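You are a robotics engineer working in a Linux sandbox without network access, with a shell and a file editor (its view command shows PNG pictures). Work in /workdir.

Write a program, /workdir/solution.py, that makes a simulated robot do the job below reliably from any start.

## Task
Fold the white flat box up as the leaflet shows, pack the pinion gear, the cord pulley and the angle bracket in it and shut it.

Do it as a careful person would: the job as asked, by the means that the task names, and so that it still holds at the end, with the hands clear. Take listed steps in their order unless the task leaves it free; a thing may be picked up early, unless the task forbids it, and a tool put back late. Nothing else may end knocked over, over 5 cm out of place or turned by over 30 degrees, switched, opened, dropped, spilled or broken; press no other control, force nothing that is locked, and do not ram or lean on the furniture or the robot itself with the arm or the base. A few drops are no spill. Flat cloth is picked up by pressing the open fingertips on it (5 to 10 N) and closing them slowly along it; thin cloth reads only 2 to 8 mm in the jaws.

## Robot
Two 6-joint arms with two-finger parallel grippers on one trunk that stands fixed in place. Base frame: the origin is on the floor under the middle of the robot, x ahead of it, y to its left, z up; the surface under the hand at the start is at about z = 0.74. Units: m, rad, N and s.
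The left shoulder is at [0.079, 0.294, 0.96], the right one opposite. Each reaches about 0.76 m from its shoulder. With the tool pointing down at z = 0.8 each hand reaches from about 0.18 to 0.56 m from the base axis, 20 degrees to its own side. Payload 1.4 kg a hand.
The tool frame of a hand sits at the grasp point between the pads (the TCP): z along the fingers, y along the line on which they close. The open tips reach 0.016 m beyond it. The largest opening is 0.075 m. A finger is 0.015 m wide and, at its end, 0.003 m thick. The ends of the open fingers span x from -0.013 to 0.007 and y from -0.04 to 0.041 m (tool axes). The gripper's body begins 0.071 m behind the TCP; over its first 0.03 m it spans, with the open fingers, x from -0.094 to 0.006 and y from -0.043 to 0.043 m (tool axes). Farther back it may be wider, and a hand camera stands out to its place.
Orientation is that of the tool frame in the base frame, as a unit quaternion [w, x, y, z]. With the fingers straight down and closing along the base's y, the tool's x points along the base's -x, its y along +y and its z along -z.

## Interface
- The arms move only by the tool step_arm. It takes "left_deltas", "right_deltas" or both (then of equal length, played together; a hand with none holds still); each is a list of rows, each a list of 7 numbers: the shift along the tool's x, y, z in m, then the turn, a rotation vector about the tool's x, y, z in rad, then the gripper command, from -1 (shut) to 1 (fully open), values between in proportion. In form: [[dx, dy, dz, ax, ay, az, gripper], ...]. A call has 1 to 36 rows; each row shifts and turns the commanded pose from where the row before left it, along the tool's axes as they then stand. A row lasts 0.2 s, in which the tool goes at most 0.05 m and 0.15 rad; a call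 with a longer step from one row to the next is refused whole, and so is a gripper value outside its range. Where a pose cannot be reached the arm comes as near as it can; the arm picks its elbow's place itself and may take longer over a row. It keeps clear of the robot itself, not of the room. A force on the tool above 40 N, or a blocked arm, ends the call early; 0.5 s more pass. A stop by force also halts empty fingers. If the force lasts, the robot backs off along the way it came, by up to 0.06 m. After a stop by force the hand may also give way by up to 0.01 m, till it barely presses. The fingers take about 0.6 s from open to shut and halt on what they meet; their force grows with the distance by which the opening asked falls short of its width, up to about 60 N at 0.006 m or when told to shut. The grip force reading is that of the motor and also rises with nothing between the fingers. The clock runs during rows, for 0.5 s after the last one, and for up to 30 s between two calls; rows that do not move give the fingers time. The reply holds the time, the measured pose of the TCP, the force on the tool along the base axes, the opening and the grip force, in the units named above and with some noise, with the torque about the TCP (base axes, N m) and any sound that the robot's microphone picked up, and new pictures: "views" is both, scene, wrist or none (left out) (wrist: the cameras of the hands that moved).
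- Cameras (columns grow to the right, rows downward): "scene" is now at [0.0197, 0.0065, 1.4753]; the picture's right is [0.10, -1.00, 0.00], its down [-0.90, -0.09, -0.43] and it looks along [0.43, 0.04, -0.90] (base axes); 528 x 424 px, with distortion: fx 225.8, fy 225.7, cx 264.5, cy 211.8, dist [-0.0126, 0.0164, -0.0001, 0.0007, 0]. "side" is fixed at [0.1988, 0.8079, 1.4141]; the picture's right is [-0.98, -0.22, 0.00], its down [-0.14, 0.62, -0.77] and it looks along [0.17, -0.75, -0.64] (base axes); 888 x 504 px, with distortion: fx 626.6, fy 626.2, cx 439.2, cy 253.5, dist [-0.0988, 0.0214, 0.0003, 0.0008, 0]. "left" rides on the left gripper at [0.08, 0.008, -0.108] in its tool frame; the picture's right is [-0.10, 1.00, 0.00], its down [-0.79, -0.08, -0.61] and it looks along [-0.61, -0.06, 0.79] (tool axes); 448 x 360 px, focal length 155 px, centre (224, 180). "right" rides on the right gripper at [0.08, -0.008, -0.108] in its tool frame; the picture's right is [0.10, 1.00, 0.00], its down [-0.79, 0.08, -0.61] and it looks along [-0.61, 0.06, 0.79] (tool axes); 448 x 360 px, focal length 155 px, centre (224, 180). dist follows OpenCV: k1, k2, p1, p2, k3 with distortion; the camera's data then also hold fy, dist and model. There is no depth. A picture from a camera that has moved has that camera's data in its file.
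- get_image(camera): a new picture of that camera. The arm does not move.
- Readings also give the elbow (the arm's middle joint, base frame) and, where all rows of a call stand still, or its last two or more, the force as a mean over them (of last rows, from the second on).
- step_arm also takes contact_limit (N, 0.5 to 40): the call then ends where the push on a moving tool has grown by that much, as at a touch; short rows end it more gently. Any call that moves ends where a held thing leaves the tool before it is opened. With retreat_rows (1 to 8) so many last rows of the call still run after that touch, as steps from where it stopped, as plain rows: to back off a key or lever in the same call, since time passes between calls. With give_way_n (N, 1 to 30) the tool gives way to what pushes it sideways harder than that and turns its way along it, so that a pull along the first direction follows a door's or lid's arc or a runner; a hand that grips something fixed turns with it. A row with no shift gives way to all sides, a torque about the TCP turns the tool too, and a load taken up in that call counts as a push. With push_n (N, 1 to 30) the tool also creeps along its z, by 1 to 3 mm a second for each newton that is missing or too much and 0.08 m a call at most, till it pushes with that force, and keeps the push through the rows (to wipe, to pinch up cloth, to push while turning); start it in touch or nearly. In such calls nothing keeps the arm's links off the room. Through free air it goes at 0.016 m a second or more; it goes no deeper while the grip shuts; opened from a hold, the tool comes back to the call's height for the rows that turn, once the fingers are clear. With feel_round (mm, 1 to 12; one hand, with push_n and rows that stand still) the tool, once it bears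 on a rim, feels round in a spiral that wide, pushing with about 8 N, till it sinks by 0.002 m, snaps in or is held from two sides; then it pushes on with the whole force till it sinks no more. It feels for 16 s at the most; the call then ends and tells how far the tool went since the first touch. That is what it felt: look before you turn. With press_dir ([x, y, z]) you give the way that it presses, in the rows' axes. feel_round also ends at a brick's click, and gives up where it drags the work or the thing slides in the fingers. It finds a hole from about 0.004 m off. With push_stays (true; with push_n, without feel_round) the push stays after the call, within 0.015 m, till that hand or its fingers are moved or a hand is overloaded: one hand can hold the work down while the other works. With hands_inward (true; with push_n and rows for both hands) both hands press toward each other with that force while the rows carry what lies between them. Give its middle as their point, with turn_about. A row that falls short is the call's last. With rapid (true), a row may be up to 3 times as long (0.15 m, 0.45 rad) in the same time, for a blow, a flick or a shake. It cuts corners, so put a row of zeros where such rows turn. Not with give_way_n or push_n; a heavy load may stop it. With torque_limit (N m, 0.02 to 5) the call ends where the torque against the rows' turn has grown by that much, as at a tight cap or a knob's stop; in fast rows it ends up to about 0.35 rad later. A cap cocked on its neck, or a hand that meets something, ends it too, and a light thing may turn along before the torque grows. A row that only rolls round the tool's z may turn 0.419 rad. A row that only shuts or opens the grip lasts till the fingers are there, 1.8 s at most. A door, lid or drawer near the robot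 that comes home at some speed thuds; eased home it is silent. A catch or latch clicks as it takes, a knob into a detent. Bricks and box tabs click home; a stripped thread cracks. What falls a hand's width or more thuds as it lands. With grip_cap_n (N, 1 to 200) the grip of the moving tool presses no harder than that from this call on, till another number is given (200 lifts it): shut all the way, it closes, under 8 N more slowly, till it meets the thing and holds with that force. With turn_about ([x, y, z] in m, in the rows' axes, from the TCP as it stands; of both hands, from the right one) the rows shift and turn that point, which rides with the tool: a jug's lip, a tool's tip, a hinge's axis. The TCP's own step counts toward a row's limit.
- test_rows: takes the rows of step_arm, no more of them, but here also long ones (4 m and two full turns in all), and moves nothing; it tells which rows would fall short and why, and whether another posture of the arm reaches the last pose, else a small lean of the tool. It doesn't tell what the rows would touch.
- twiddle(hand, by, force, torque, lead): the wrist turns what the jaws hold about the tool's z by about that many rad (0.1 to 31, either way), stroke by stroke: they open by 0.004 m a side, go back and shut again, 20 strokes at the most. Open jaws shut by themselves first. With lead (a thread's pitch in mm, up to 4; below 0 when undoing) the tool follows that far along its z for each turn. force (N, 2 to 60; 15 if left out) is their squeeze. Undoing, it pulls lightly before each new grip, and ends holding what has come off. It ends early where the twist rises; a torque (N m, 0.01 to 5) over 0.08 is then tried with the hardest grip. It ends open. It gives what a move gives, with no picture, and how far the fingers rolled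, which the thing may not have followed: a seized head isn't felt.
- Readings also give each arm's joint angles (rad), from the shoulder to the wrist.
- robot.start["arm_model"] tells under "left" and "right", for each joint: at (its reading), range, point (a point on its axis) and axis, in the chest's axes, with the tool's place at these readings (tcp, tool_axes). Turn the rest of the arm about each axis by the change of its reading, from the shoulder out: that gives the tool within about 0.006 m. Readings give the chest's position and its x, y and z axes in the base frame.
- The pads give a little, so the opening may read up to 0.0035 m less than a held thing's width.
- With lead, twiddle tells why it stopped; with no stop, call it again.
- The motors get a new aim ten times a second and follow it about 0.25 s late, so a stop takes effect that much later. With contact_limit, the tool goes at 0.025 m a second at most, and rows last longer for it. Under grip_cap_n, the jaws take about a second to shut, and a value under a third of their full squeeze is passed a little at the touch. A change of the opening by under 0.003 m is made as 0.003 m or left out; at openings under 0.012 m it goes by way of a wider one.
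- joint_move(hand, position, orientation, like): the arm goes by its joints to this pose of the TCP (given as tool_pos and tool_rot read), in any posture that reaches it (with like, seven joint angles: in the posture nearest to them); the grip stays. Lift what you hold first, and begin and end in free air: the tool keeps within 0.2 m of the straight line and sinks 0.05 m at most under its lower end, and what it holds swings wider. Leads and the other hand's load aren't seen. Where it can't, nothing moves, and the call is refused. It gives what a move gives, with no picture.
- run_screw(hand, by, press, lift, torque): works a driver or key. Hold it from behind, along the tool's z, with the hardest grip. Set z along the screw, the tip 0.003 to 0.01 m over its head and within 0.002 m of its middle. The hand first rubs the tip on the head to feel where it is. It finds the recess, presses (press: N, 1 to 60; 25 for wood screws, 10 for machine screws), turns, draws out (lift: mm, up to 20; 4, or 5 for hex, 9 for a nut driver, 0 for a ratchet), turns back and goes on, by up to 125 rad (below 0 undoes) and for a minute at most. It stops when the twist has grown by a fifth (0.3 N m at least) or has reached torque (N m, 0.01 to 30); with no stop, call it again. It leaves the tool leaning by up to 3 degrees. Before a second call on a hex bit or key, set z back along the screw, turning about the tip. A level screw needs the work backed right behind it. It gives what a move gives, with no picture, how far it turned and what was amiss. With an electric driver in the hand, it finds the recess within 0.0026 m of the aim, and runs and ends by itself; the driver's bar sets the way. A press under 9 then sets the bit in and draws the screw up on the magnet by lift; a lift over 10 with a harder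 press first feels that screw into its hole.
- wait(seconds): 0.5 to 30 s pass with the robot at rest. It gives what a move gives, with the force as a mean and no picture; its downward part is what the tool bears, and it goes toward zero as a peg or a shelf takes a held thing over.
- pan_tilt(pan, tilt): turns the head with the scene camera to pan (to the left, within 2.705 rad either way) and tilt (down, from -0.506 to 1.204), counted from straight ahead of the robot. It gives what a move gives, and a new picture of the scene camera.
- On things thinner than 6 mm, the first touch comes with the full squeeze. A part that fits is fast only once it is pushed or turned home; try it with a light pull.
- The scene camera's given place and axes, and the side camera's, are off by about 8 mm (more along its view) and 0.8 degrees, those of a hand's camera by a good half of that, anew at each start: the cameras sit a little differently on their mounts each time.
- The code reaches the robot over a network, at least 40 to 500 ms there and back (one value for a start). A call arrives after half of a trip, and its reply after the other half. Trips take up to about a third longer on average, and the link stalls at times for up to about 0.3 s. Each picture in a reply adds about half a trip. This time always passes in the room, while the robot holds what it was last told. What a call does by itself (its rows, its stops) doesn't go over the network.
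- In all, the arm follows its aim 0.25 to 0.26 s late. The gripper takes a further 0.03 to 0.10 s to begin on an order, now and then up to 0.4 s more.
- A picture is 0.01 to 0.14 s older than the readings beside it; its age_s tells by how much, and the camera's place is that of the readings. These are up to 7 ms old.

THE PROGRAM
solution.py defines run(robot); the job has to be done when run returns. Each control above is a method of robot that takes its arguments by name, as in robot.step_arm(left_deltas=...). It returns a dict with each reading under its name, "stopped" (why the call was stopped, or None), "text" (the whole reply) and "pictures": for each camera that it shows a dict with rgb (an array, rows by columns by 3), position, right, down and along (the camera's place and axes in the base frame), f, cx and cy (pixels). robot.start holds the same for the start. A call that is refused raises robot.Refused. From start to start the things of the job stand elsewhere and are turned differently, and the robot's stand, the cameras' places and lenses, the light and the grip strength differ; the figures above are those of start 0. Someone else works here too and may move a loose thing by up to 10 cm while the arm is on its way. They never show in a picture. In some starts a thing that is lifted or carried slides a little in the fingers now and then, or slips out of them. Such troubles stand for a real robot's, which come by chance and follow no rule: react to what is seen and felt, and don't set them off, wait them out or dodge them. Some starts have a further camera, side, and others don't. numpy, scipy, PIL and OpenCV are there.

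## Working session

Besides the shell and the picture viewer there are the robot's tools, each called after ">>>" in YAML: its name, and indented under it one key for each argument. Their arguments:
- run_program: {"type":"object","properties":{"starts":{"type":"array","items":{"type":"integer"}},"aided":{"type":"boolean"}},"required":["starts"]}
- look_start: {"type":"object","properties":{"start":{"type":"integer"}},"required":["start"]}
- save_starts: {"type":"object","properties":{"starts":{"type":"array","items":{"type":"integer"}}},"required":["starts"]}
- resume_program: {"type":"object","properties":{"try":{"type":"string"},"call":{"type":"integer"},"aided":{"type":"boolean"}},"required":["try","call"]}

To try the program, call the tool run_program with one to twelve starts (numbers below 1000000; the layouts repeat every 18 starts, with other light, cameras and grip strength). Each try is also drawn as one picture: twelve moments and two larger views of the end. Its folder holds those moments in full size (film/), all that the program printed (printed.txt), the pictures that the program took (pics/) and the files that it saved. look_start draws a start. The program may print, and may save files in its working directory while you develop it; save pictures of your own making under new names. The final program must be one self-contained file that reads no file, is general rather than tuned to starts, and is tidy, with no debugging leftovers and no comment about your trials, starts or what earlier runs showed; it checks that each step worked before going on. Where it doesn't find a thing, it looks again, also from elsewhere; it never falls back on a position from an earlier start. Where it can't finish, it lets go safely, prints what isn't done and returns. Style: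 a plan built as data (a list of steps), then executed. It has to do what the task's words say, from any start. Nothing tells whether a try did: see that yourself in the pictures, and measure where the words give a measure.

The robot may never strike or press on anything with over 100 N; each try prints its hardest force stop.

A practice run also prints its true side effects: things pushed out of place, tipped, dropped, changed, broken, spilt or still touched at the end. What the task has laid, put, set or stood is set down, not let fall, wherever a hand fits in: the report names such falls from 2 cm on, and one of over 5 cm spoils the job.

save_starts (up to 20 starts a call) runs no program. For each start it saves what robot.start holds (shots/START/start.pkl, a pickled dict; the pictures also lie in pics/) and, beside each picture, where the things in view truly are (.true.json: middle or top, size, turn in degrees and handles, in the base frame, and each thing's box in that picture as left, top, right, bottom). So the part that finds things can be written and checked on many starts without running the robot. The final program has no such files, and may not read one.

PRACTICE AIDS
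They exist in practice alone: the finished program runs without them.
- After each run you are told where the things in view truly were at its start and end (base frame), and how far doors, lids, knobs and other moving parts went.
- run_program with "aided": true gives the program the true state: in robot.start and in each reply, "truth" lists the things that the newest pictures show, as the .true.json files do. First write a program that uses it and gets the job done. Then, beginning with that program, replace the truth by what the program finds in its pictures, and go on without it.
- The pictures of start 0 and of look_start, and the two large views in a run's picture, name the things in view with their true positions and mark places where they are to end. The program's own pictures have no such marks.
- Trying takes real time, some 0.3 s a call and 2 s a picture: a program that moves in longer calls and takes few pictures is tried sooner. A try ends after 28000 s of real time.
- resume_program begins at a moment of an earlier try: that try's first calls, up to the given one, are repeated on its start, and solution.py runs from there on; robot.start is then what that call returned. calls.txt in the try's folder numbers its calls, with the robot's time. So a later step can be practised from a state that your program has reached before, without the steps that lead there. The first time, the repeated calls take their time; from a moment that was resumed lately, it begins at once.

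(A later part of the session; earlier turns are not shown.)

```bash
cd /workdir; python3 tmp/lg.py 073_start8 13 18; cat tmp/lg.py; cat tmp/dry.py
```

```text
##### 073_start8
== 13 roll the front over the ears (call 179, 435 s)
180 stand_front r[-8 -136 32]w64.2
181   see r ok 83/85 d[0 1 0] e[-7 4 0]
182 sweep l[-17 33 5]F[1 -1 -20]w0.0 r[-10 -79 30]F[0 5 1]w64.5 fw=59
183 sweep l[-17 33 5]F[1 -2 -20]w0.0 r[-10 -61 35]F[1 6 -2]w64.5 box[373 -27]-2 lfe=93 rfe=93 fw=91
184 roll_front r[-8 -62 28]F[1 4 1]w38.1
185 roll_front l[-18 35 4]F[1 0 -22]w0.0 r[-8 -65 21]F[-1 1 -4]w35.0 lfe=89 rfe=89 iw=5 wt=85 ls=88 fw=86
186 roll_front l[-18 35 4]F[1 0 -22]w0.0 r[-8 -67 19]F[-1 0 -11]w32.5 rs=90 iw=13 wt=98 ls=90
187 roll_front l[-18 35 4]F[1 0 -22]w0.0 r[-8 -65 16]F[0 -2 -8]w27.0 iw=40
   !! 188 ['stopped in row 4 (right hand): the held thing left the tool; the commanded pose is now the measured one']
191 roll_front l[-17 32 5]F[1 -2 -24]w0.0 r[-7 -64 16]F[0 -1 -3]w25.1 iw=49 fw=88
192 roll_front r[-6 -64 10]F[0 -1 -17]w22.3 iw=58
193 roll_front r[-5 -62 11]w8.7 rs=88 iw=110 wt=70 ls=88 fw=90
194 roll_front l[-9 124 51]w0.0
195 pry r[-6 -63 37]F[0 -3 -14]w11.5 iw=103 wt=78
   !! 196 ['heard: click, click', 'stopped in row 3 (right hand): the force on the tool passed its limit at 40 N (the readings are from after the stop); the commanded pose is now the me']
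## Could not roll the front over the ears: an arm was stopped in row 3 (right hand): the force on the tool passed its limit at 40 N (the readings are from after the stop); the commanded pose is now the measured one
199 let_go l[-8 147 87]w75.0 r[-5 -49 51]w75.0 box[372 -25]-3 iw=100
201   see s ok 71/71 d[1 2 0] e[-6 3 1] fw~91/2(89) wt~82/40(79) iw~96/40(100)
== 14 press the tabs into their slots (call 201, 481 s)
202 seat_tabs r[-2 -59 78]w0.0
203   see r ok 144/145 d[-1 1 0] e[-7 4 1] wt~105/26(79) iw~87/29(100) lfe~83/1(89)
204 seat_tabs r[-3 -60 92]w0.0 iw=90 wt=89
205   see r ok 111/112 d[0 0 0] e[-7 4 1] lfe~83/1(89)
== 15 pack the pinion gear (call 206, 496 s)
      part gear [316 361 0] m0.95 [329 356 -119]
      part pulley [424 -359 0] m0.82 [422 -361 111]
      part bracket [325 -345 -62] m0.80 [324 -347 -70]
      part gear [311 363 0] m0.89 [329 356 -119]
      part pulley [418 -358 0] m0.89 [422 -361 111]
      part bracket [320 -345 -72] m0.91 [324 -347 -70]
210 pick l[-62 383 47]w60.8
      part gear [311 362 0] m0.97 [329 356 -119]
212 pick l[-67 384 0]w60.8
214 carry_over l[-53 0 51]w40.3 gear[320 -22 800]
215   see l ok 127/141 d[1 0 0] e[-6 4 2] lfe~83/2(89)
   !! 216 ['stopped in row 5 (left hand): the force on the tool passed its limit at 40 N (the readings are from after the stop); the commanded pose is now the mea']
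## Could not pack the pinion gear: an arm was stopped in row 5 (left hand): the force on the tool passed its limit at 40 N (the readings are from after the stop); the commanded pose is now the measured one
219 let_go l[-62 382 6]w40.3 box[330 63]-18 gear[334 357 757] lbe=61
220 set_down l[-66 382 0]F[0 0 -6]w40.3 gear[330 356 751]
221 set_down l[-64 380 62]w52.1
222 let_go l[-66 381 106]F[0 0 5]w75.0 r[-62 -273 190]w16.1
224   see s NO 6/85 d[0 0 0] e[36 -84 17] lbe~83/4(61) lfe~83/4(89)
224   see s ok 77/81 d[4 -1 3] e[-8 3 1] lbe~83/4(61) lfe~84/3(89)
224   see s ok 77/89 d[-25 6 -15] e[-5 2 2] lbe~83/4(61)
224   see s ok 77/78 d[22 -12 20] e[-10 4 1] lbe~83/4(61) lfe~83/4(89)
      part gear [315 360 0] m0.94 [330 355 -119]
      part pulley [423 -358 0] m0.78 [422 -361 111]
      part bracket [324 -346 -64] m0.79 [324 -347 -70]
      part gear [311 362 0] m0.90 [330 355 -119]
      part pulley [419 -357 0] m0.90 [422 -361 111]
      part bracket [321 -345 -72] m0.91 [324 -347 -70]
228 take_side r[85 19 70]w31.0
229   see r ok 90/108 d[-5 1 0] e[-13 4 1] lbe~83/4(61) lfe~84/3(89)
230 take_side r[86 15 23]w31.0
231 take_side r[86 14 21]w2.2 box[326 64]-18 rs=91
232 carry r[155 -37 20]w2.2 box[374 -32]-1
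233 carry r[85 15 63]w25.1
234   see r ok 86/106 d[-9 1 0] e[-14 3 1] lbe~83/4(61)
236 pick l[-51 388 49]w60.8
      part gear [312 361 0] m0.97 [330 355 -119]
238 pick l[-55 389 1]w60.8
240 carry_over l[-55 -3 52]w40.3 gear[317 -34 800]
241   see l ok 129/144 d[6 -1 1] e[-7 2 2] lbe~83/4(61) lfe~84/1(89)
242 set_down l[-57 3 6]F[1 0 -5]w40.3 gear[320 -31 754]
243 set_down l[-53 0 60]w52.4 box[375 -34]-1 gear[320 -33 754]
      part gear [317 -30 0] m0.87 [320 -33 -118]
== 16 pack the cord pulley (call 244, 562 s)
246 pick r[46 -328 49]w59.2
      part pulley [420 -359 0] m0.97 [422 -361 111]
248 pick r[48 -332 1]w59.2
250 carry_over r[-16 34 53]w36.9 pulley[359 2 801]
251   see r ok 137/150 d[2 -2 0] e[-6 2 2] lbe~83/4(61) lfe~84/2(89)
252 set_down r[-17 30 4]F[0 0 -4]w36.9 pulley[359 -4 753]
253 set_down r[-13 30 61]w49.0 pulley[359 -2 753]
      part pulley [355 0 0] m0.98 [359 -2 111]
== 17 pack the angle bracket (call 254, 583 s)
255 pick r[-58 -305 49]w49.0
      part bracket [320 -346 -68] m0.94 [324 -347 -70]
257 pick r[-57 -306 1]F[0 1 -5]w49.0
259 carry_over r[27 -7 52]w27.6 bracket[411 -41 803]
260   see r ok 95/100 d[-1 1 0] e[-7 3 2] lbe~83/4(61) lfe~84/2(89)
261 set_down r[26 -7 4]F[0 0 -4]w27.6 bracket[409 -41 754]
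262 set_down r[27 -5 62]w39.7
      part bracket [405 -38 0] m0.93 [409 -41 -1]
== 18 raise the back (call 263, 601 s)
264 clasp r[-2 -56 76]w29.5
265   see r ok 105/115 d[1 -2 0] e[-5 1 1] lbe~83/4(61)
266 clasp r[-3 -57 19]w29.5
267 clasp r[-3 -57 19]F[0 -1 -5]w8.7 box[375 -31]0 gear[320 -30 754] bracket[409 -39 754] iw=92
268 clasp l[-71 321 188]w52.4 r[-4 -58 19]F[0 0 -2]w8.7 pulley[359 0 753]
269   see s ok 50/55 d[-2 2 0] e[-7 2 1] lbe~83/4(61)
270 raise_back l[1 270 11]w0.0 r[-1 -65 19]F[1 0 0]w8.7 box[376 -32]-1 t9 gear[321 -33 764] pulley[360 -4 768] bracket[410 -43 763]
271 raise_back l[1 224 11]w0.0
272 raise_back l[-1 215 47]F[0 -1 1]w0.0 r[-1 -63 19]F[0 0 -6]w8.7 box[376 -34]-1 gear[322 -32 754] pulley[361 -3 753] bracket[411 -42 754] l=13 lf=2
273 raise_back l[-1 23 157]F[0 -1 0]w0.0 l=28
275 raise_back l[-66 316 189]w0.0 r[0 -64 19]F[1 1 -2]w8.7
276   see s ok 53/57 d[0 -4 1] e[-9 2 2] bw~21/3(-0) lbe~88/3(62)
## Could not raise the back: the back wall stands at 21 degrees
277 let_go l[-65 321 189]w16.1 r[0 -59 64]w75.0
279   see s ok 74/75 d[0 -1 -1] e[-9 1 1] bw~15/4(-0) l~10/4(28) lbe~88/5(62) lfe~83/3(89)
280 clasp r[-2 -59 79]w30.1
281   see r ok 109/122 d[2 2 0] e[-7 3 1] bw~8/2(-0) lbe~88/5(62)
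282 clasp r[-4 -58 19]w30.1
283 clasp r[-6 -59 18]F[0 0 -4]w8.7
284 clasp l[-72 319 189]w16.1 r[-5 -59 19]F[0 0 -2]w8.7 box[378 -33]-1 gear[324 -31 755]
285   see s ok 52/62 d[1 -1 0] e[-7 2 1] bw~7/2(0) lbe~88/5(62)
286 raise_back l[2 269 12]w0.0 r[-3 -63 18]F[0 -1 1]w8.7 box[379 -34]-1 t10 gear[324 -35 764] pulley[363 -6 768] bracket[413 -44 763]
287 raise_back l[-2 223 10]w0.0
288 raise_back l[-3 213 49]F[0 -1 0]w0.0 r[-4 -60 18]F[0 0 -6]w8.7 box[379 -35]-1 gear[324 -33 754] pulley[363 -4 753] bracket[413 -43 754]
289 raise_back l[-2 26 156]F[0 -2 -2]w0.0 l=31
291 raise_back l[-74 322 192]w0.0 r[-4 -61 18]F[0 0 -1]w8.7
292   see s ok 52/55 d[-1 -2 1] e[-10 1 2] bw~22/3(-0) lbe~88/3(62)
## Could not raise the back: the back wall stands at 22 degrees
293 let_go l[-69 325 192]w16.1 r[0 -56 65]w75.0 wt=86
295   see s ok 73/73 d[0 0 0] e[-10 1 1] bw~17/4(-0) l~11/4(31) lbe~88/5(62) lfe~83/3(89)
296 clasp r[-1 -56 81]w29.8
297   see r ok 107/118 d[3 1 0] e[-7 2 1] bw~9/2(-0) lbe~88/5(62)
298 clasp r[-2 -58 18]w29.8
299 clasp r[-2 -59 18]F[0 0 -5]w8.7 box[379 -32]-1 bracket[413 -41 754] iw=94
300 clasp l[-73 321 192]w16.1 r[-1 -59 18]F[0 0 -2]w8.7
301   see s ok 51/56 d[1 -1 0] e[-8 2 1] bw~8/2(-0) lbe~88/5(62)
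302 raise_back l[1 271 12]w0.0 r[-1 -63 18]F[0 0 0]w8.7 box[378 -34]-1 t10 gear[324 -35 764] pulley[362 -6 768] bracket[412 -45 763]
303 raise_back l[-4 223 10]w0.0
304 raise_back l[-3 215 50]F[0 -2 0]w0.0 r[-2 -61 18]F[0 0 -6]w8.7 box[378 -36]-2 gear[324 -35 754] pulley[363 -6 753] bracket[412 -45 754]
305 raise_back l[1 25 157]F[0 -2 -2]w0.0
307 raise_back l[-72 321 190]w0.0 r[-2 -62 18]F[0 1 -2]w8.7
308   see s ok 53/57 d[-1 -3 1] e[-9 2 3] bw~23/3(-0) lbe~88/3(62)
## Could not raise the back: the back wall stands at 23 degrees
## Not done: raise the back; fold the lid's right wing in; fold the lid's left wing in; fold the lid's flap in; shut the lid.
309 let_go l[-67 324 190]w16.1 r[2 -57 63]w74.7
end 708 s box[378 -36]-2 gear[324 -35 754] pulley[363 -6 753] bracket[412 -45 754] lfe=89 rs=91 rfe=90 rbe=85 iw=93 wt=86 ls=89 fw=89 lbe=62 l=31

# python3 tmp/lg.py RUN            : summary of every start of a run;  python3 tmp/lg.py RUN_startN a b : steps a..b in full
import sys,glob,re
for run in sorted(glob.glob(f'/workdir/runs/{sys.argv[1]}*' if '_' not in sys.argv[1] else f'/workdir/runs/{sys.argv[1]}')):
    L=open(run+'/log.txt').read().split('\n'); step=-1; print('#####',run.split('/')[-1]); acc={}; line=''
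    def flush():
        global line
        if acc: line+=f" |{step}: "+' '.join(f'{k}={v}' for k,v in acc.items()); acc.clear()
    for l in L:
        if l.startswith('=='):
            if len(sys.argv)==2: flush()
            step=int(l.split()[1])
        if len(sys.argv)>2:
            if int(sys.argv[2])<=step<=int(sys.argv[-1]): print(l.rstrip())
            continue
        for k,v in re.findall(r' (\w{1,3})=(-?\d+)',l):
            if not l.startswith('end'): acc[k]=v
        if l.startswith(('##','end')) or ('!!' in l and 'click' not in l) or ' NO ' in l:
            flush(); print(line) if line else 0; line=''; print(f'  ({step})',l.strip()[:230])
# kinematic stand-in for the robot: checks reach and clearances and catches typos before a real try
import sys; sys.path.insert(0,'/workdir/tmp'); import geo
import json,glob,pickle,numpy as np,os
exec(''.join(open(f).read() for f in sorted(glob.glob('/workdir/src/[a-j]_*.py'))))
def dry(s,last=None,quiet=False):
    T={t['name']:t for p in glob.glob(f'/workdir/shots/{s}/pics/*.true.json') for t in json.load(open(p))['things']}
    P={n:[*T[n]['centre'][:2],T[n]['yaw']] for n in PARTS}
    class Fake:
        class Refused(Exception): pass
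        def __init__(f): f.start=pickle.load(open(f'/workdir/shots/{s}/start.pkl','rb')); f.t=0; f.n=0; f.pics=0
        def step_arm(f,**k):
            r=dict(f.start,text='heard: click, click',stopped=None); f.t+=.7+.2*max(len(k.get(h+'_deltas',[])) for h in HANDS); f.n+=1
            for h,a in job.arms.items():
                for row in k.get(h+'_deltas',[]): assert norm(row[:3])<=.05 and norm(row[3:6])<=.15,row
                if norm(a.command[0]-a.chain.pose(a.sent)[0])>.002: print('   command lags',h,where())
                r[h+'_joint angles']=np.insert(a.wanted,2,0); r[h+'_tool_pos']=a.chain.pose(a.wanted)[0]; r[h+'_grip_width']=job.picked.width if job.picked and job.picked.hand==h else a.aim.grip
            return r
        def wait(f,seconds): f.t+=seconds; return f.step_arm(left_deltas=[])
    def where():
        f=sys._getframe(1)
        while f.f_code.co_name in ('path','move','work','play','call','step_arm','<dictcomp>'): f=f.f_back
        return f'{f.f_code.co_name}:{f.f_lineno}'
    fk=Fake(); job=Job(fk); eye=job.eye
    def view(n): fk.pics+=1; return None,None
    def follow(*a,**k):
        for h in HINGES: eye.expect({h:eye.angle(h)},1)
        if eye.angle('lid')==69 and 0: pass
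        return True
    def locate(*a): b=T['white flat box']; eye.expect_at([*b['centre'][:2],b['yaw']]); return True
    eye.view=view; eye.follow=follow; eye.locate=locate; eye.sight_fingertips=eye.feel=lambda *a:None
    def grip(h,n,least=1,most=4.5):
        if n in PARTS and not job.picked: job.arms[h].width=sys._getframe(1).f_locals['grasp'].width; job.last=(n,sys._getframe(1).f_locals['grasp'])
    job.check_grip=grip
    G=globals(); G['find_part']=lambda n,v:Sighting(*P[n],.95)
    def put(j,g,floor=0.):
        n,g0=job.last; d=g.face-g0.face; o=about_z(d)[:2,:2]@[P[n][0]-g0.x,P[n][1]-g0.y]; P[n]=[g.x+o[0],g.y+o[1],wrap(P[n][2]+d)]
        print(f'   {n}: {g0.hand} face {g0.face:.0f} pitch {g0.pitch} w{g0.width*1e3:.0f} -> {g.x:.3f} {g.y:.3f} face {g.face:.0f}'); put0(j,g,floor)
    G['set_down']=put
    def path(ways,v,w):
        rows=Rig.path(job,ways,v,w); m=[9]*5
        for _,row in rows:
            W=[]; C=[]
            for h,A in job.arms.items():
                q,a=row.get(h,(A.wanted,A.aim)); pose=lambda q:A.chain.pose(q+A.slack(q)); W.append(geo.world(*pose(q),a.grip))
                C.append(geo.world(*pose(q+A.chain.jacobian(q).T@np.r_[a.force,cross(a.axes@a.spot+a.lever,a.force)]/STIFFNESS),a.grip))
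            m=np.minimum(m,[geo.gap(*W),min(map(geo.plat,W+C)),min(w[60:,2].min() for w in W)-.74,min(geo.gap(*C),geo.gap(C[0],W[1]),geo.gap(W[0],C[1])),min((.61+(w[:,2]-.74)*.577-w[:,0]).min() for w in W)])
        if m[0]<.035 or m[3]<.028 or m[1]<.016 or m[2]<.007 or m[4]<.012: print('   tight hands/platform/table/commanded/leaflet',np.round(m*1e3),where())
        return rows
    job.path=path
    steps=PLAN[:last]
    if os.environ.get('AGAIN'):
        def again(j): let_go(j); eye.expect({'back wall':51,'lid':50},2)
        steps=steps+[Step('again',again),PLAN[-1]]
    for step in steps:
        try: step.skill(job,*step.arguments)
        except Trouble as e:
            import traceback; print(s,'TROUBLE',step.text,e,[f'{f.name}:{f.lineno}' for f in traceback.extract_tb(e.__traceback__)][1:5]); recover(job,step); return
        if not quiet: print(f'{step.text} {fk.t:.0f}s {fk.n} calls {fk.pics} pics')
    print(s,'ok',round(fk.t))
put0=set_down
if sys.argv[1]=='all':
    for s in range(int(sys.argv[3]),18,2): dry(s,int(sys.argv[2]),True)
else: dry(int(sys.argv[1]),int(sys.argv[2]) if len(sys.argv)>2 else None)
```

```bash
cd /workdir; ls runs/073_start8 | head -40; sed -n 210,222p runs/073_start8/calls.txt | cut -c1-900; ls runs/073_start8/pics | tail -30; ls runs/073_start8/film
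```

```text
002.look
004.look
006.look
008.look
010.look
012.look
014.look
016.look
038.look
042.look
044.look
048.look
050.look
052.look
054.look
056.look
058.look
060.look
062.look
064.look
069.look
072.look
074.look
078.look
081.look
086.look
089.look
091.look
095.look
096.look
099.look
104.look
106.look
109.look
115.look
117.look
123.look
126.look
129.look
135.look
210 499.7 s step_arm
211 500.1 s get_image
212 502.1 s step_arm
213 504.3 s step_arm
214 509.4 s step_arm
215 509.7 s get_image
216 511.8 s step_arm
217 512.8 s joint_move
218 513.9 s joint_move
219 518.1 s step_arm
220 519.6 s step_arm
221 521.6 s step_arm
222 523.9 s step_arm
296_right.json
296_right.png
300_right.json
300_right.png
303_right.json
303_right.png
305_right.json
305_right.png
309_scene.json
309_scene.png
316_scene.json
316_scene.png
319_scene.json
319_scene.png
321_right.json
321_right.png
325_scene.json
325_scene.png
332_scene.json
332_scene.png
335_scene.json
335_scene.png
337_right.json
337_right.png
341_scene.json
341_scene.png
348_scene.json
348_scene.png
351_scene.json
351_scene.png
00_0s.png
01_31s.png
02_77s.png
03_110s.png
04_156s.png
05_255s.png
06_368s.png
07_526s.png
08_587s.png
09_636s.png
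10_681s.png
11_709s.png
```

```bash
cd /workdir; grep -h '!!' runs/073_start*/log.txt | grep -v "^   !! [0-9]* \['heard: click\(, click\)\?'\]" | cut -c1-260; grep -H -B2 -A3 'passed its limit\|blocked' runs/073_start13/log.txt runs/073_start0/log.txt | cut -c1-230
```

```text
   !! 175 ['stopped in row 11 (left hand): the arm was blocked; the commanded pose is now the measured one']
   !! 197 ['stopped in row 4 (right hand): the held thing left the tool; the commanded pose is now the measured one']
   !! 221 ['stopped in row 5 (right hand): the held thing left the tool; the commanded pose is now the measured one']
   !! 222 ['stopped (right hand): the held thing left the tool; the commanded pose is now the measured one']
   !! 177 ['stopped in row 4 (right hand): the held thing left the tool; the commanded pose is now the measured one']
   !! 49 ['stopped in row 6 (left hand): the force on the tool passed its limit at 40 N (the readings are from after the stop); the commanded pose is now the mea']
   !! 192 ['stopped in row 4 (right hand): the held thing left the tool; the commanded pose is now the measured one']
   !! 216 ['stopped in row 4 (right hand): the held thing left the tool; the commanded pose is now the measured one']
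   !! 224 ['stopped in row 3 (right hand): the force on the tool passed its limit at 40 N (the readings are from after the stop); the commanded pose is now the me']
   !! 187 ['stopped in row 5 (right hand): the held thing left the tool; the commanded pose is now the measured one']
   !! 210 ['stopped in row 4 (right hand): the held thing left the tool; the commanded pose is now the measured one']
   !! 214 ['stopped in row 4 (right hand): the held thing left the tool; the commanded pose is now the measured one']
   !! 217 ['stopped in row 3 (right hand): the held thing left the tool; the commanded pose is now the measured one']
   !! 315 ['stopped in row 5 (left hand): the force on the tool passed its limit at 40 N (the readings are from after the stop); the commanded pose is now the mea']
   !! 327 ['left hand out of reach, approached as far as the arm can: row 9 (row 9: the arm would meet the other arm; short by 0.011 m and 0.0 rad)']
   !! 330 ['right hand out of reach, approached as far as the arm can: row 1 (row 1: the arm would meet the other arm; short by 0.004 m and 0.0 rad)']
   !! 332 ['right hand out of reach, approached as far as the arm can: row 4 (row 4: the arm would meet the other arm; short by 0.011 m and 0.0 rad)']
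   !! 169 ['stopped in row 4 (right hand): the held thing left the tool; the commanded pose is now the measured one']
   !! 188 ['stopped in row 4 (right hand): the held thing left the tool; the commanded pose is now the measured one']
   !! 196 ['heard: click, click', 'stopped in row 3 (right hand): the force on the tool passed its limit at 40 N (the readings are from after the stop); the commanded pose is now the me']
   !! 216 ['stopped in row 5 (left hand): the force on the tool passed its limit at 40 N (the readings are from after the stop); the commanded pose is now the mea']
runs/073_start13/log.txt- 47 drag l[-78 33 60]w0.0 r[78 60 59]w0.0 
runs/073_start13/log.txt- 48   see r ok 112/116 d[0 1 0] e[-2 -1 -1] 
runs/073_start13/log.txt:   !! 49 ['stopped in row 6 (left hand): the force on the tool passed its limit at 40 N (the readings are from after the stop); the commanded pose is now the mea']
runs/073_start13/log.txt:## Could not bring the box before the robot: an arm was stopped in row 6 (left hand): the force on the tool passed its limit at 40 N (the readings are from after the stop); the commanded pose is now the me
runs/073_start13/log.txt- 52 let_go l[-82 32 49]w75.0 r[88 59 47]w75.0 box[346 34]-110
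runs/073_start13/log.txt- 54   see s ok 94/94 d[-1 -8 0] e[-2 -3 -1] 
runs/073_start13/log.txt- 55 drag l[-76 34 60]w0.0 r[80 59 59]w0.0 
--
runs/073_start13/log.txt-222 pry r[-7 -63 37]F[0 -3 -15]w11.2 box[370 -10]0 iw=101 wt=80
runs/073_start13/log.txt-223 pry r[-7 -64 37]F[0 -3 -13]w14.8 
runs/073_start13/log.txt:   !! 224 ['stopped in row 3 (right hand): the force on the tool passed its limit at 40 N (the readings are from after the stop); the commanded pose is now the me']
runs/073_start13/log.txt:## Could not roll the front over the ears: an arm was stopped in row 3 (right hand): the force on the tool passed its limit at 40 N (the readings are from after the stop); the commanded pose is now the mea
runs/073_start13/log.txt-227 let_go l[-10 151 85]w74.6 r[-4 -48 53]w74.6 box[369 -4]0 iw=99
runs/073_start13/log.txt-229   see s ok 91/92 d[-3 4 0] e[-1 -8 -1] fw~92/1(89) wt~82/40(80) iw~96/40(99) lfe~83/3(89) rfe~83/2(89) 
runs/073_start13/log.txt-== 14 press the tabs into their slots (call 229, 484 s)
--
runs/073_start0/log.txt-173 get_under_front l[-85 30 81]w25.1 box[379 -33]-1 t4 ls=86
runs/073_start0/log.txt-174 hold l[3 -72 76]w0.0 
runs/073_start0/log.txt:   !! 175 ['stopped in row 11 (left hand): the arm was blocked; the commanded pose is now the measured one']
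runs/073_start0/log.txt:## Could not crease the front wall's top: an arm was stopped in row 11 (left hand): the arm was blocked; the commanded pose is now the measured one
runs/073_start0/log.txt-178 let_go l[-8 -39 35]w74.9 r[-54 -150 47]w74.9 box[379 -17]-1 rs=77
runs/073_start0/log.txt-180   see s ok 85/86 d[1 18 -1] e[-11 1 0] wt~3/6(1) 
runs/073_start0/log.txt-181 get_under_front r[-50 -157 10]w41.9 
```

```bash
cd /workdir; for s in 12 13 3; do python3 tmp/lg.py 073_start$s 21 22 | cut -c1-200; done
```

```text
##### 073_start12
== 21 fold the lid's flap in (call 276, 614 s)
277 clasp l[-277 294 189]w24.2 r[1 -59 22]F[-1 1 -5]w9.0 box[391 -95]-30 gear[351 -66 754] pulley[400 -64 753] bracket[406 -112 754]
278   see s ok 36/56 d[0 2 0] e[-1 -3 0]
279 fold_flap l[-1 173 124]w44.9
280 pinch_flap l[0 173 125]w2.0 lf=4
281 fold_flap l[0 169 107]w2.0 bw=36 lf=105
282 fold_flap l[-15 153 155]w30.0 bw=44 lf=54
== 22 shut the lid (call 282, 630 s)
283 clasp l[-67 309 191]w30.0 r[1 -61 22]F[-1 1 -5]w9.0 box[371 -18]-1 gear[322 -13 754] pulley[363 13 753] bracket[392 -25 754] bw=41 lf=52
284   see s ok 52/70 d[0 1 0] e[-1 -1 1] bw~47/1(41)
285 lower_lid l[-2 104 53]F[0 -1 -1]w42.9 bw=52
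286 swing l[-2 55 61]F[0 -7 -4]w43.3 r[1 -58 22]F[0 7 -5]w9.0 box[370 -14]0 gear[321 -9 754] pulley[362 17 753] bracket[392 -21 754] rbe=93 bw=91 lbe=92 l=19
287 lower_lid r[0 -62 28]F[0 5 2]w21.5 rbe=95 fw=91 lbe=94 wt=87
288 swing l[-2 31 52]F[0 -3 -4]w56.9 r[-2 -67 23]F[-1 0 0]w21.1 box[371 -18]0 gear[322 -14 754] pulley[362 12 753] bracket[392 -26 754] rbe=97 fw=89 lbe=97 l=65
289 lower_lid r[1 -81 60]w24.2 rbe=93 lbe=92
290   see r ok 47/69 d[1 -7 0] e[1 -7 0] lbe~84/3(92) rbe~87/3(92)
291 tuck_flap l[-5 33 54]F[0 -4 -3]w56.9 r[1 -43 45]F[0 5 -1]w23.8 box[370 -24]0 gear[321 -19 754] pulley[361 7 753] bracket[391 -31 754] rbe=91 lbe=91 l=60 lf=112
292 tuck_flap l[-5 25 49]F[0 -5 -12]w59.7 r[2 -47 25]F[0 5 1]w23.8 box[370 -28]0 gear[321 -24 754] pulley[362 3 753] bracket[392 -36 754] l=71
293 tuck_flap l[-5 24 48]F[-1 -5 -22]w60.1 r[2 -50 22]F[0 4 2]w23.8 l=76 lf=109
294 tuck_flap l[-5 17 39]F[0 -2 -20]w57.3 r[-1 -85 66]w24.2 box[370 -34]-1 gear[320 -29 754] pulley[362 -2 753] bracket[391 -42 754] l=93 lf=88
295 shut_lid l[-5 17 39]F[-1 -2 -24]w57.3
297 shut_lid l[0 33 89]w57.3 rbe=89 bw=86 lbe=89 lf=85
299   see r ok 113/117 d[0 4 0] e[2 13 0] bw~103/1(86) l~92/10(94)
## The box is folded, packed and shut.
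end 678 s box[369 -35]-1 gear[320 -30 754] pulley[361 -3 753] bracket[391 -43 754] rs=89 rbe=89 rfe=89 rlw=92 bw=86 ls=90 fw=89 lfe=89 lbe=89 l=94 wt=87 llw=91 lf=85 iw=92

##### 073_start13
== 21 fold the lid's flap in (call 303, 640 s)
304 clasp l[-275 294 190]w24.1 r[1 -59 19]F[0 0 -3]w8.8 box[393 -90]-28 gear[350 -61 754] pulley[403 -59 753] bracket[409 -106 754] bw=45
305   see s ok 54/56 d[1 0 0] e[-2 -10 -2] rfe~82/3(90)
306 fold_flap l[-1 181 118]w45.1
307 pinch_flap l[2 181 121]w2.0 lf=5
308 fold_flap l[1 172 104]w2.0 l=2 lf=106
309 fold_flap l[-15 161 155]w29.9 bw=43 lf=54
== 22 shut the lid (call 309, 657 s)
310 clasp l[-73 309 193]w29.9 r[-2 -59 19]F[0 0 -2]w8.8 box[369 -11]1 gear[317 -8 754] pulley[362 20 753] bracket[391 -17 754]
311   see s ok 64/73 d[0 1 1] e[1 -8 0] rfe~82/3(90)
312 lower_lid l[-1 107 54]F[0 -2 -1]w42.0 bw=53 l=0
313 swing l[-1 55 64]F[1 -8 -4]w42.3 r[-1 -57 19]F[0 7 -2]w8.8 box[371 -8]2 gear[318 -5 754] pulley[363 23 753] bracket[392 -13 754] lbe=92 bw=91 rbe=92 l=16
314 lower_lid r[1 -62 29]F[0 4 2]w21.3 bracket[393 -15 754] wt=86 fw=91 lbe=94 rbe=94
315 swing l[-1 28 56]F[0 -2 -4]w56.8 r[-3 -68 25]F[0 1 -1]w21.1 box[372 -13]2 gear[319 -11 754] pulley[364 18 753] bracket[393 -19 754] fw=89 l=60
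316 lower_lid r[-1 -82 59]w24.0 lbe=92 rbe=92
317   see r ok 85/105 d[1 -3 -1] e[-1 -8 -2] lbe~85/3(92) lfe~83/1(89) rbe~86/3(92) rfe~81/3(89)
318 tuck_flap l[-2 30 56]F[0 -5 -4]w56.6 r[2 -44 51]F[0 4 -1]w23.6 lf=108
319 tuck_flap l[-3 23 48]F[-1 -6 -11]w59.5 r[2 -44 22]F[0 3 3]w23.6 box[372 -16]2 gear[319 -14 754] pulley[364 14 753] bracket[394 -23 754] l=75 lf=113
320 tuck_flap l[-2 22 46]F[-1 -5 -22]w59.7 r[2 -46 21]F[-1 1 4]w23.6 l=80
321 tuck_flap l[-1 14 38]F[-1 -2 -18]w59.8 r[-1 -85 67]w24.0 box[373 -25]1 gear[320 -23 754] pulley[365 5 753] bracket[394 -33 754] lbe=90 rbe=90 l=93 lf=88
322 shut_lid l[-1 13 39]F[-1 -2 -22]w57.0
324 shut_lid l[0 30 92]w56.8 bw=86 lf=85
326   see r ok 134/147 d[2 -11 0] e[0 -7 -1] l~96/2(94) lfe~83/1(89) rfe~82/2(89)
## The box is folded, packed and shut.
end 703 s box[373 -25]1 gear[320 -23 754] pulley[365 5 753] bracket[394 -33 754] lfe=89 iw=92 wt=86 fw=89 ls=90 rfe=89 lbe=89 rs=89 bw=86 rbe=89 rlw=92 l=94 llw=92 lf=85

##### 073_start3
== 21 fold the lid's flap in (call 269, 586 s)
270 clasp l[-274 293 190]w23.9 r[1 -58 17]F[0 0 -2]w8.8 box[397 -95]-29 gear[354 -68 754] pulley[404 -67 753] bracket[413 -112 754]
271   see s ok 43/57 d[4 0 0] e[-3 -5 -1]
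272 fold_flap l[-1 178 118]w45.0
273 pinch_flap l[0 178 119]w2.0 lf=5
274 fold_flap l[0 174 102]w2.2 lf=107
275 fold_flap l[-15 160 153]F[-5 -1 4]w30.1 lf=55
== 22 shut the lid (call 275, 602 s)
276 clasp l[-71 310 190]w30.1 r[0 -60 17]F[-1 0 -2]w8.8 box[374 -16]1 gear[323 -15 754] pulley[366 11 753] bracket[396 -23 754] bw=41
277   see s ok 61/82 d[3 6 0] e[-1 2 -1]
278 lower_lid l[-2 107 54]F[1 -3 -1]w40.5 bw=48
279 swing l[-2 54 62]F[0 -7 -5]w40.7 r[-4 -60 17]F[0 6 -2]w8.8 box[373 -10]2 gear[322 -9 754] pulley[365 17 753] bracket[395 -17 754] rbe=92 lbe=92 bw=91 l=14
280 lower_lid r[-4 -64 29]F[0 4 2]w18.7 gear[323 -11 754] bracket[396 -19 754] rbe=95 lbe=95 fw=91 wt=86
281 swing l[-1 37 51]F[-1 -6 -5]w58.0 r[-4 -76 23]F[0 3 -1]w18.7 box[374 -22]1 gear[323 -24 754] pulley[366 4 753] bracket[397 -31 754] rbe=108 lbe=108 fw=89 l=44
282 lower_lid r[0 -82 59]w24.7 box[373 -69]2 gear[321 -69 754] pulley[364 -42 753] bracket[396 -76 754] rbe=86 lbe=87 bw=59 l=21
283   see r NO 15/77 d[0 0 0] e[0 55 -2] bw~90/3(59) l~71/4(21)
284   see s NO 9/45 d[0 0 0] e[0 55 -2] bw~90/3(59) l~71/4(21)
## Could not shut the lid: the box is not as it should be
285 let_go l[-1 54 96]w74.0 r[-1 -93 103]w74.5 box[373 -86]1 gear[321 -85 754] pulley[365 -58 753] bracket[395 -93 754] bw=50
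287   see s NO 22/73 d[0 0 0] e[0 72 -1] bw~90/40(50) l~71/40(20)
287   see s ok 71/87 d[6 7 -1] e[-3 -5 -1] bw~50/3(50) l~20/4(20)
288 clasp r[0 -59 78]w29.5
289   see r ok 101/102 d[0 0 0] e[-3 -5 -1]
290 clasp r[-2 -59 17]w29.5
291 clasp r[-3 -60 15]F[0 0 -4]w8.6 l=20 iw=94
292 clasp l[-70 311 191]w74.0 r[-3 -63 16]F[0 0 -1]w8.6 box[372 -20]1 gear[320 -19 754] pulley[363 8 753] bracket[395 -27 754]
293   see s ok 49/69 d[1 -4 0] e[-1 -4 -1]
294 lower_lid l[-3 95 58]F[1 -4 1]w41.9 bw=53
295 swing l[-1 61 60]F[1 -11 -3]w41.8 r[-3 -48 16]F[0 6 0]w8.8 box[373 -8]1 gear[321 -7 754] pulley[365 20 753] bracket[396 -16 754] rbe=90 lbe=90 bw=91 l=26
296 lower_lid r[-2 -56 28]F[-1 3 2]w18.7 box[372 -13]2 gear[320 -12 754] pulley[364 15 753] bracket[395 -20 754] fw=91 wt=84 l=29
297 swing l[-2 29 53]F[0 -3 -4]w58.1 r[-6 -61 25]F[0 0 0]w18.5 box[372 -16]1 gear[320 -16 754] pulley[364 11 753] bracket[395 -24 754] rbe=92 lbe=92 fw=89 l=69
298 lower_lid r[0 -81 60]w24.7 rbe=90 lbe=91
299   see r ok 86/99 d[-1 3 -1] e[-2 -5 -2] rbe~84/2(90)
300 poise_lid l[-2 24 56]F[0 -1 -2]w58.1 box[371 -19]0 gear[319 -19 754] pulley[364 9 753] bracket[394 -27 754] l=63
301   see r ok 88/106 d[-1 -2 0] e[-2 -4 -1] rbe~84/3(90)
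302 tuck_flap l[-1 26 57]F[0 -4 -3]w58.0 r[-1 -43 47]F[0 4 0]w24.1 l=62 lf=113
303 tuck_flap l[-1 20 48]F[0 -5 -11]w61.0 r[-1 -44 22]F[0 3 3]w24.1 box[372 -23]0 gear[320 -22 754] pulley[364 6 753] bracket[395 -30 754] l=75
304 tuck_flap l[-1 19 46]F[-1 -5 -20]w61.2 r[-1 -45 21]F[0 1 4]w24.3 l=80 lf=114
305 tuck_flap l[-1 13 38]F[-1 -1 -17]w58.3 r[-2 -85 64]w24.7 box[371 -29]0 gear[319 -29 754] pulley[363 -1 753] bracket[394 -38 754] bw=89 l=94 lf=86
306 shut_lid l[-1 13 38]F[0 -2 -21]w58.3
308 shut_lid l[1 28 94]w58.1 lbe=89 bw=86
310   see r ok 132/140 d[5 -9 0] e[3 -3 -1] l~102/3(94) rbe~84/4(89)
## The box is folded, packed and shut.
end 682 s box[371 -29]0 gear[318 -30 754] pulley[363 -2 753] bracket[394 -39 754] rs=89 rbe=89 rfe=90 lbe=89 ls=90 rlw=92 llw=91 lfe=90 bw=86 fw=89 wt=85 l=94 lf=84 iw=94
```

```bash
cd /workdir; for s in 0 2; do python3 tmp/lg.py 073_start$s 21 22 | cut -c1-200 | head -48; done
```

```text
##### 073_start0
== 21 fold the lid's flap in (call 308, 650 s)
309 clasp l[-273 291 191]w24.1 r[2 -58 20]F[-1 1 -4]w8.9 box[402 -100]-30 gear[360 -74 754] pulley[411 -68 753] bracket[418 -119 754] bw=45
310   see s ok 51/54 d[3 1 1] e[-9 1 1]
311 fold_flap l[-3 172 123]w44.9 pulley[409 -69 753] bracket[416 -120 754]
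312 pinch_flap l[0 172 126]w2.0 lf=7
313 fold_flap l[2 164 112]w2.0 box[403 -100]-32 pulley[412 -69 753] bracket[418 -121 754] l=6 lf=107
314 fold_flap l[-13 151 157]w30.0 l=4 lf=55
== 22 shut the lid (call 314, 665 s)
315 clasp l[-71 308 193]w30.0 r[1 -60 20]F[-1 0 -4]w8.9 box[384 -21]-1 gear[334 -20 754] pulley[376 10 753] bracket[407 -31 754] bw=37 lf=43
316   see s ok 44/60 d[4 4 3] e[-10 5 4] bw~45/1(37) lf~54/2(43)
317 lower_lid l[-1 106 53]F[0 -3 0]w43.2 bw=50
318 swing l[-2 55 61]F[2 -10 1]w43.2 r[-6 -59 21]F[0 7 -3]w8.9 box[384 -17]-1 gear[334 -15 754] pulley[375 15 753] bracket[407 -26 754] lbe=92 bw=91 l=18 rbe=93
319 lower_lid r[-10 -63 29]F[1 4 2]w18.8 bracket[407 -28 754] wt=86 lbe=95 rbe=95
320 swing l[-3 31 53]F[0 -2 -2]w55.4 r[-12 -70 25]F[1 1 0]w18.8 box[385 -23]0 gear[335 -22 754] pulley[376 9 753] bracket[408 -34 754] lbe=98 l=65 rbe=98
321 lower_lid r[0 -82 61]w24.8 lbe=93 rbe=93
322   see r ok 82/113 d[-2 -6 -3] e[-13 1 0] lf~54/3(43) llw~84/4(91) lbe~87/3(93) rbe~87/3(93)
323 poise_lid l[-2 36 55]F[0 -2 -2]w55.4 box[384 -25]0 gear[334 -24 754] pulley[376 7 753] lbe=90 l=60 rbe=90
324   see r ok 81/97 d[-1 -1 0] e[-12 2 0] lf~54/3(43) llw~84/4(91)
325 tuck_flap l[-2 37 58]F[0 -5 -3]w55.4 r[2 -44 58]F[0 5 -2]w24.4 box[385 -27]0 gear[335 -26 754] pulley[376 5 753] bracket[408 -37 754] l=54 lf=104
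326 tuck_flap l[-2 34 55]F[0 -9 -14]w61.1 r[2 -42 54]F[2 11 -10]w24.1 l=57 lf=98
## Could not shut the lid: the flap does not go in
327 let_go l[-2 42 95]F[0 1 5]w74.9 r[-1 -62 69]w74.9 box[382 -64]0 gear[332 -63 754] pulley[373 -31 753] bracket[405 -73 754] bw=64 l=36 lf=65
329   see s NO 48/64 d[0 0 0] e[-10 41 0] bw~91/40(64) l~59/40(34) lf~54/5(65) llw~84/4(91) l=34
329   see s ok 48/63 d[14 17 -13] e[-12 34 5] bw~140/5(64) l~35/7(34) lf~53/5(65) llw~83/4(91)
330 clasp r[0 -59 80]w29.4 bw=51
331   see r ok 44/77 d[1 1 -4] e[-11 35 1] bw~139/5(51) lf~53/5(65)
332 clasp r[-2 -61 18]w29.4 lbe=85 rbe=87
333 clasp r[-4 -63 11]F[0 0 -2]w0.0
## Could not shut the lid: the right hand does not have the rolled front
334 let_go l[-66 321 194]w74.9 r[0 -60 65]w74.9 box[382 -76]1 gear[332 -72 754] pulley[373 -40 753] bracket[406 -83 754]
336   see s NO 48/66 d[0 0 0] e[-11 47 0] bw~139/40(50) l~35/40(34) lf~53/5(65) llw~84/4(91) lbe~90/5(85)
336   see s ok 48/65 d[5 5 -5] e[-11 40 2] bw~151/6(50) l~16/8(34) lf~52/4(65) llw~83/4(91) lbe~92/4(85)
336   see s ok 47/60 d[11 5 -18] e[-12 36 7] bw~146/6(50) l~25/8(34) lf~53/5(65) llw~84/4(91)
337 clasp r[3 -57 80]w30.0
338   see r ok 62/102 d[5 -1 -1] e[-6 39 1] bw~151/6(50) l~19/8(34) lf~52/4(65) rs~99/2(91)
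339 clasp r[0 -58 20]w30.0
340 clasp r[-3 -64 11]F[0 0 -2]w0.0
## Could not shut the lid: the right hand does not have the rolled front
## Not done: shut the lid.
341 let_go l[-71 330 194]w74.9 r[1 -61 64]w74.6 box[383 -85]1 gear[333 -79 754] pulley[374 -47 753] bw=49
end 723 s box[383 -85]1 gear[333 -79 754] pulley[374 -47 753] bracket[407 -84 754] lfe=89 iw=92 ls=89 wt=86 fw=89 lbe=85 rfe=90 bw=49 rs=91 llw=91 l=33 rbe=87 rlw=92 lf=65

##### 073_start2
== 21 fold the lid's flap in (call 293, 705 s)
294 clasp l[-275 293 191]w24.0 r[0 -58 19]F[0 0 -3]w8.8 box[402 -99]-30 gear[359 -68 754] pulley[406 -67 753] bracket[430 -125 754] bw=45
295   see s ok 66/67 d[3 -1 0] e[-9 -2 0]
296 fold_flap l[-1 179 120]w45.1
297 pinch_flap l[1 178 122]w2.0 lf=5
298 fold_flap l[2 170 106]w2.0 l=2 lf=106
299 fold_flap l[-14 160 152]F[-6 -1 4]w29.9 bw=43 lf=55
== 22 shut the lid (call 299, 723 s)
300 clasp l[-70 312 190]w29.9 r[-1 -61 18]F[-1 0 -3]w8.8 box[382 -21]0 gear[329 -15 754] pulley[369 9 753] bracket[419 -29 754] bw=41
301   see s ok 72/81 d[3 6 0] e[-9 7 0]
302 lower_lid l[-2 107 53]F[1 -3 -1]w42.9 l=-0 bw=49
303 swing l[-2 55 62]F[1 -8 -3]w43.1 r[-3 -58 18]F[0 6 -3]w8.8 box[382 -13]0 gear[330 -8 754] pulley[369 16 754] bracket[419 -21 754] lbe=93 l=15 bw=91 rbe=93
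304 lower_lid r[-6 -65 30]F[0 4 1]w18.3 box[383 -15]0 gear[330 -11 754] pulley[370 14 753] bracket[419 -24 754] lbe=95 rbe=95
305 swing l[-1 33 53]F[0 -5 -4]w56.8 r[-4 -74 24]F[0 2 -1]w18.3 box[383 -23]0 gear[330 -20 754] pulley[370 6 753] bracket[420 -32 754] lbe=102 l=55 rbe=102
306 lower_lid r[0 -83 59]w24.2 box[381 -29]0 gear[328 -25 754] pulley[368 0 753] bracket[418 -38 754] lbe=93 l=51 rbe=92
307   see r ok 105/123 d[3 -15 -1] e[-5 0 0] bw~82/1(91) l~62/2(51) lbe~84/3(92) rbe~83/3(92)
308 poise_lid l[-5 41 53]F[0 -3 -5]w57.0 box[382 -31]0 gear[328 -27 754] pulley[369 -2 753] bracket[418 -40 754] l=52
309   see r ok 105/124 d[0 -2 0] e[-6 0 0] lbe~84/4(91) rbe~83/3(91)
310 poise_lid l[-6 41 49]F[0 -3 -6]w57.0 l=63
311   see r ok 90/112 d[-4 0 0] e[-10 0 0] lbe~84/4(91) rbe~83/4(91)
312 tuck_flap l[-2 40 50]F[0 -6 -7]w57.0 r[2 -44 48]F[0 5 -1]w24.0 l=61 lf=110
313 tuck_flap l[-2 32 45]F[0 -8 -16]w59.8 r[3 -46 24]F[0 4 2]w24.0 box[382 -36]0 gear[328 -32 754] pulley[369 -7 753] bracket[418 -45 754] l=74 lf=114
314 tuck_flap l[-2 31 45]F[0 -8 -26]w60.1 r[3 -48 24]F[-1 2 3]w23.8 l=76
   !! 315 ['stopped in row 5 (left hand): the force on the tool passed its limit at 40 N (the readings are from after the stop); the commanded pose is now the mea']
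## Could not shut the lid: an arm was stopped in row 5 (left hand): the force on the tool passed its limit at 40 N (the readings are from after the stop); the commanded pose is now the measured one
318 let_go l[-1 68 72]w74.8 r[4 -102 82]w75.0 box[380 -42]-1 gear[327 -38 754] pulley[368 -12 753] bracket[417 -51 754] lbe=89 l=92 bw=86 lf=86 rbe=89
320   see s ok 82/82 d[0 -13 0] e[-8 -1 0] bw~86/2(86) l~95/2(92) lf~54/5(86) ls=89
321 clasp r[3 -57 79]w30.1 rs=89
322   see r ok 162/187 d[0 1 0] e[-8 -1 0] lf~60/2(86)
323 clasp r[0 -59 34]F[0 2 -10]w29.9 l=97 lf=82
324 clasp r[1 -58 33]F[0 1 -13]w8.6 l=94 iw=96
325 clasp l[-71 311 189]w74.8 r[1 -71 34]F[-1 3 -11]w8.6 box[381 -32]0 gear[328 -29 754] pulley[369 -4 753] bracket[418 -43 754]
326   see s ok 56/57 d[2 -12 0] e[-9 0 0] lf~59/2(83)
   !! 327 ['left hand out of reach, approached as far as the arm can: row 9 (row 9: the arm would meet the other arm; short by 0.011 m and 0.0 rad)']
## Could not shut the lid: an arm fell short of its aim
329 let_go l[-3 61 209]F[0 1 5]w72.8 r[-2 -50 59]w74.8 box[380 3]-1 t11 gear[326 7 768] pulley[368 32 763] bracket[418 -7 772] llw=89 lf=84 iw=94 wt=85 rlw=89
   !! 330 ['right hand out of reach, approached as far as the arm can: row 1 (row 1: the arm would meet the other arm; short by 0.004 m and 0.0 rad)']
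## Could not shut the lid: an arm fell short of its aim
## Not done: shut the lid.
   !! 332 ['right hand out of reach, approached as far as the arm can: row 4 (row 4: the arm would meet the other arm; short by 0.011 m and 0.0 rad)']
## Could not take the hands clear: an arm fell short of its aim
end 788 s box[375 -2]0 t12 gear[321 2 779] pulley[363 27 773] bracket[413 -12 782] llw=88 lbe=89 ls=90 l=95 bw=86 rfe=89 lf=84 iw=94 lfe=89 wt=85 fw=89 rs=90 rbe=89 rlw=89
```

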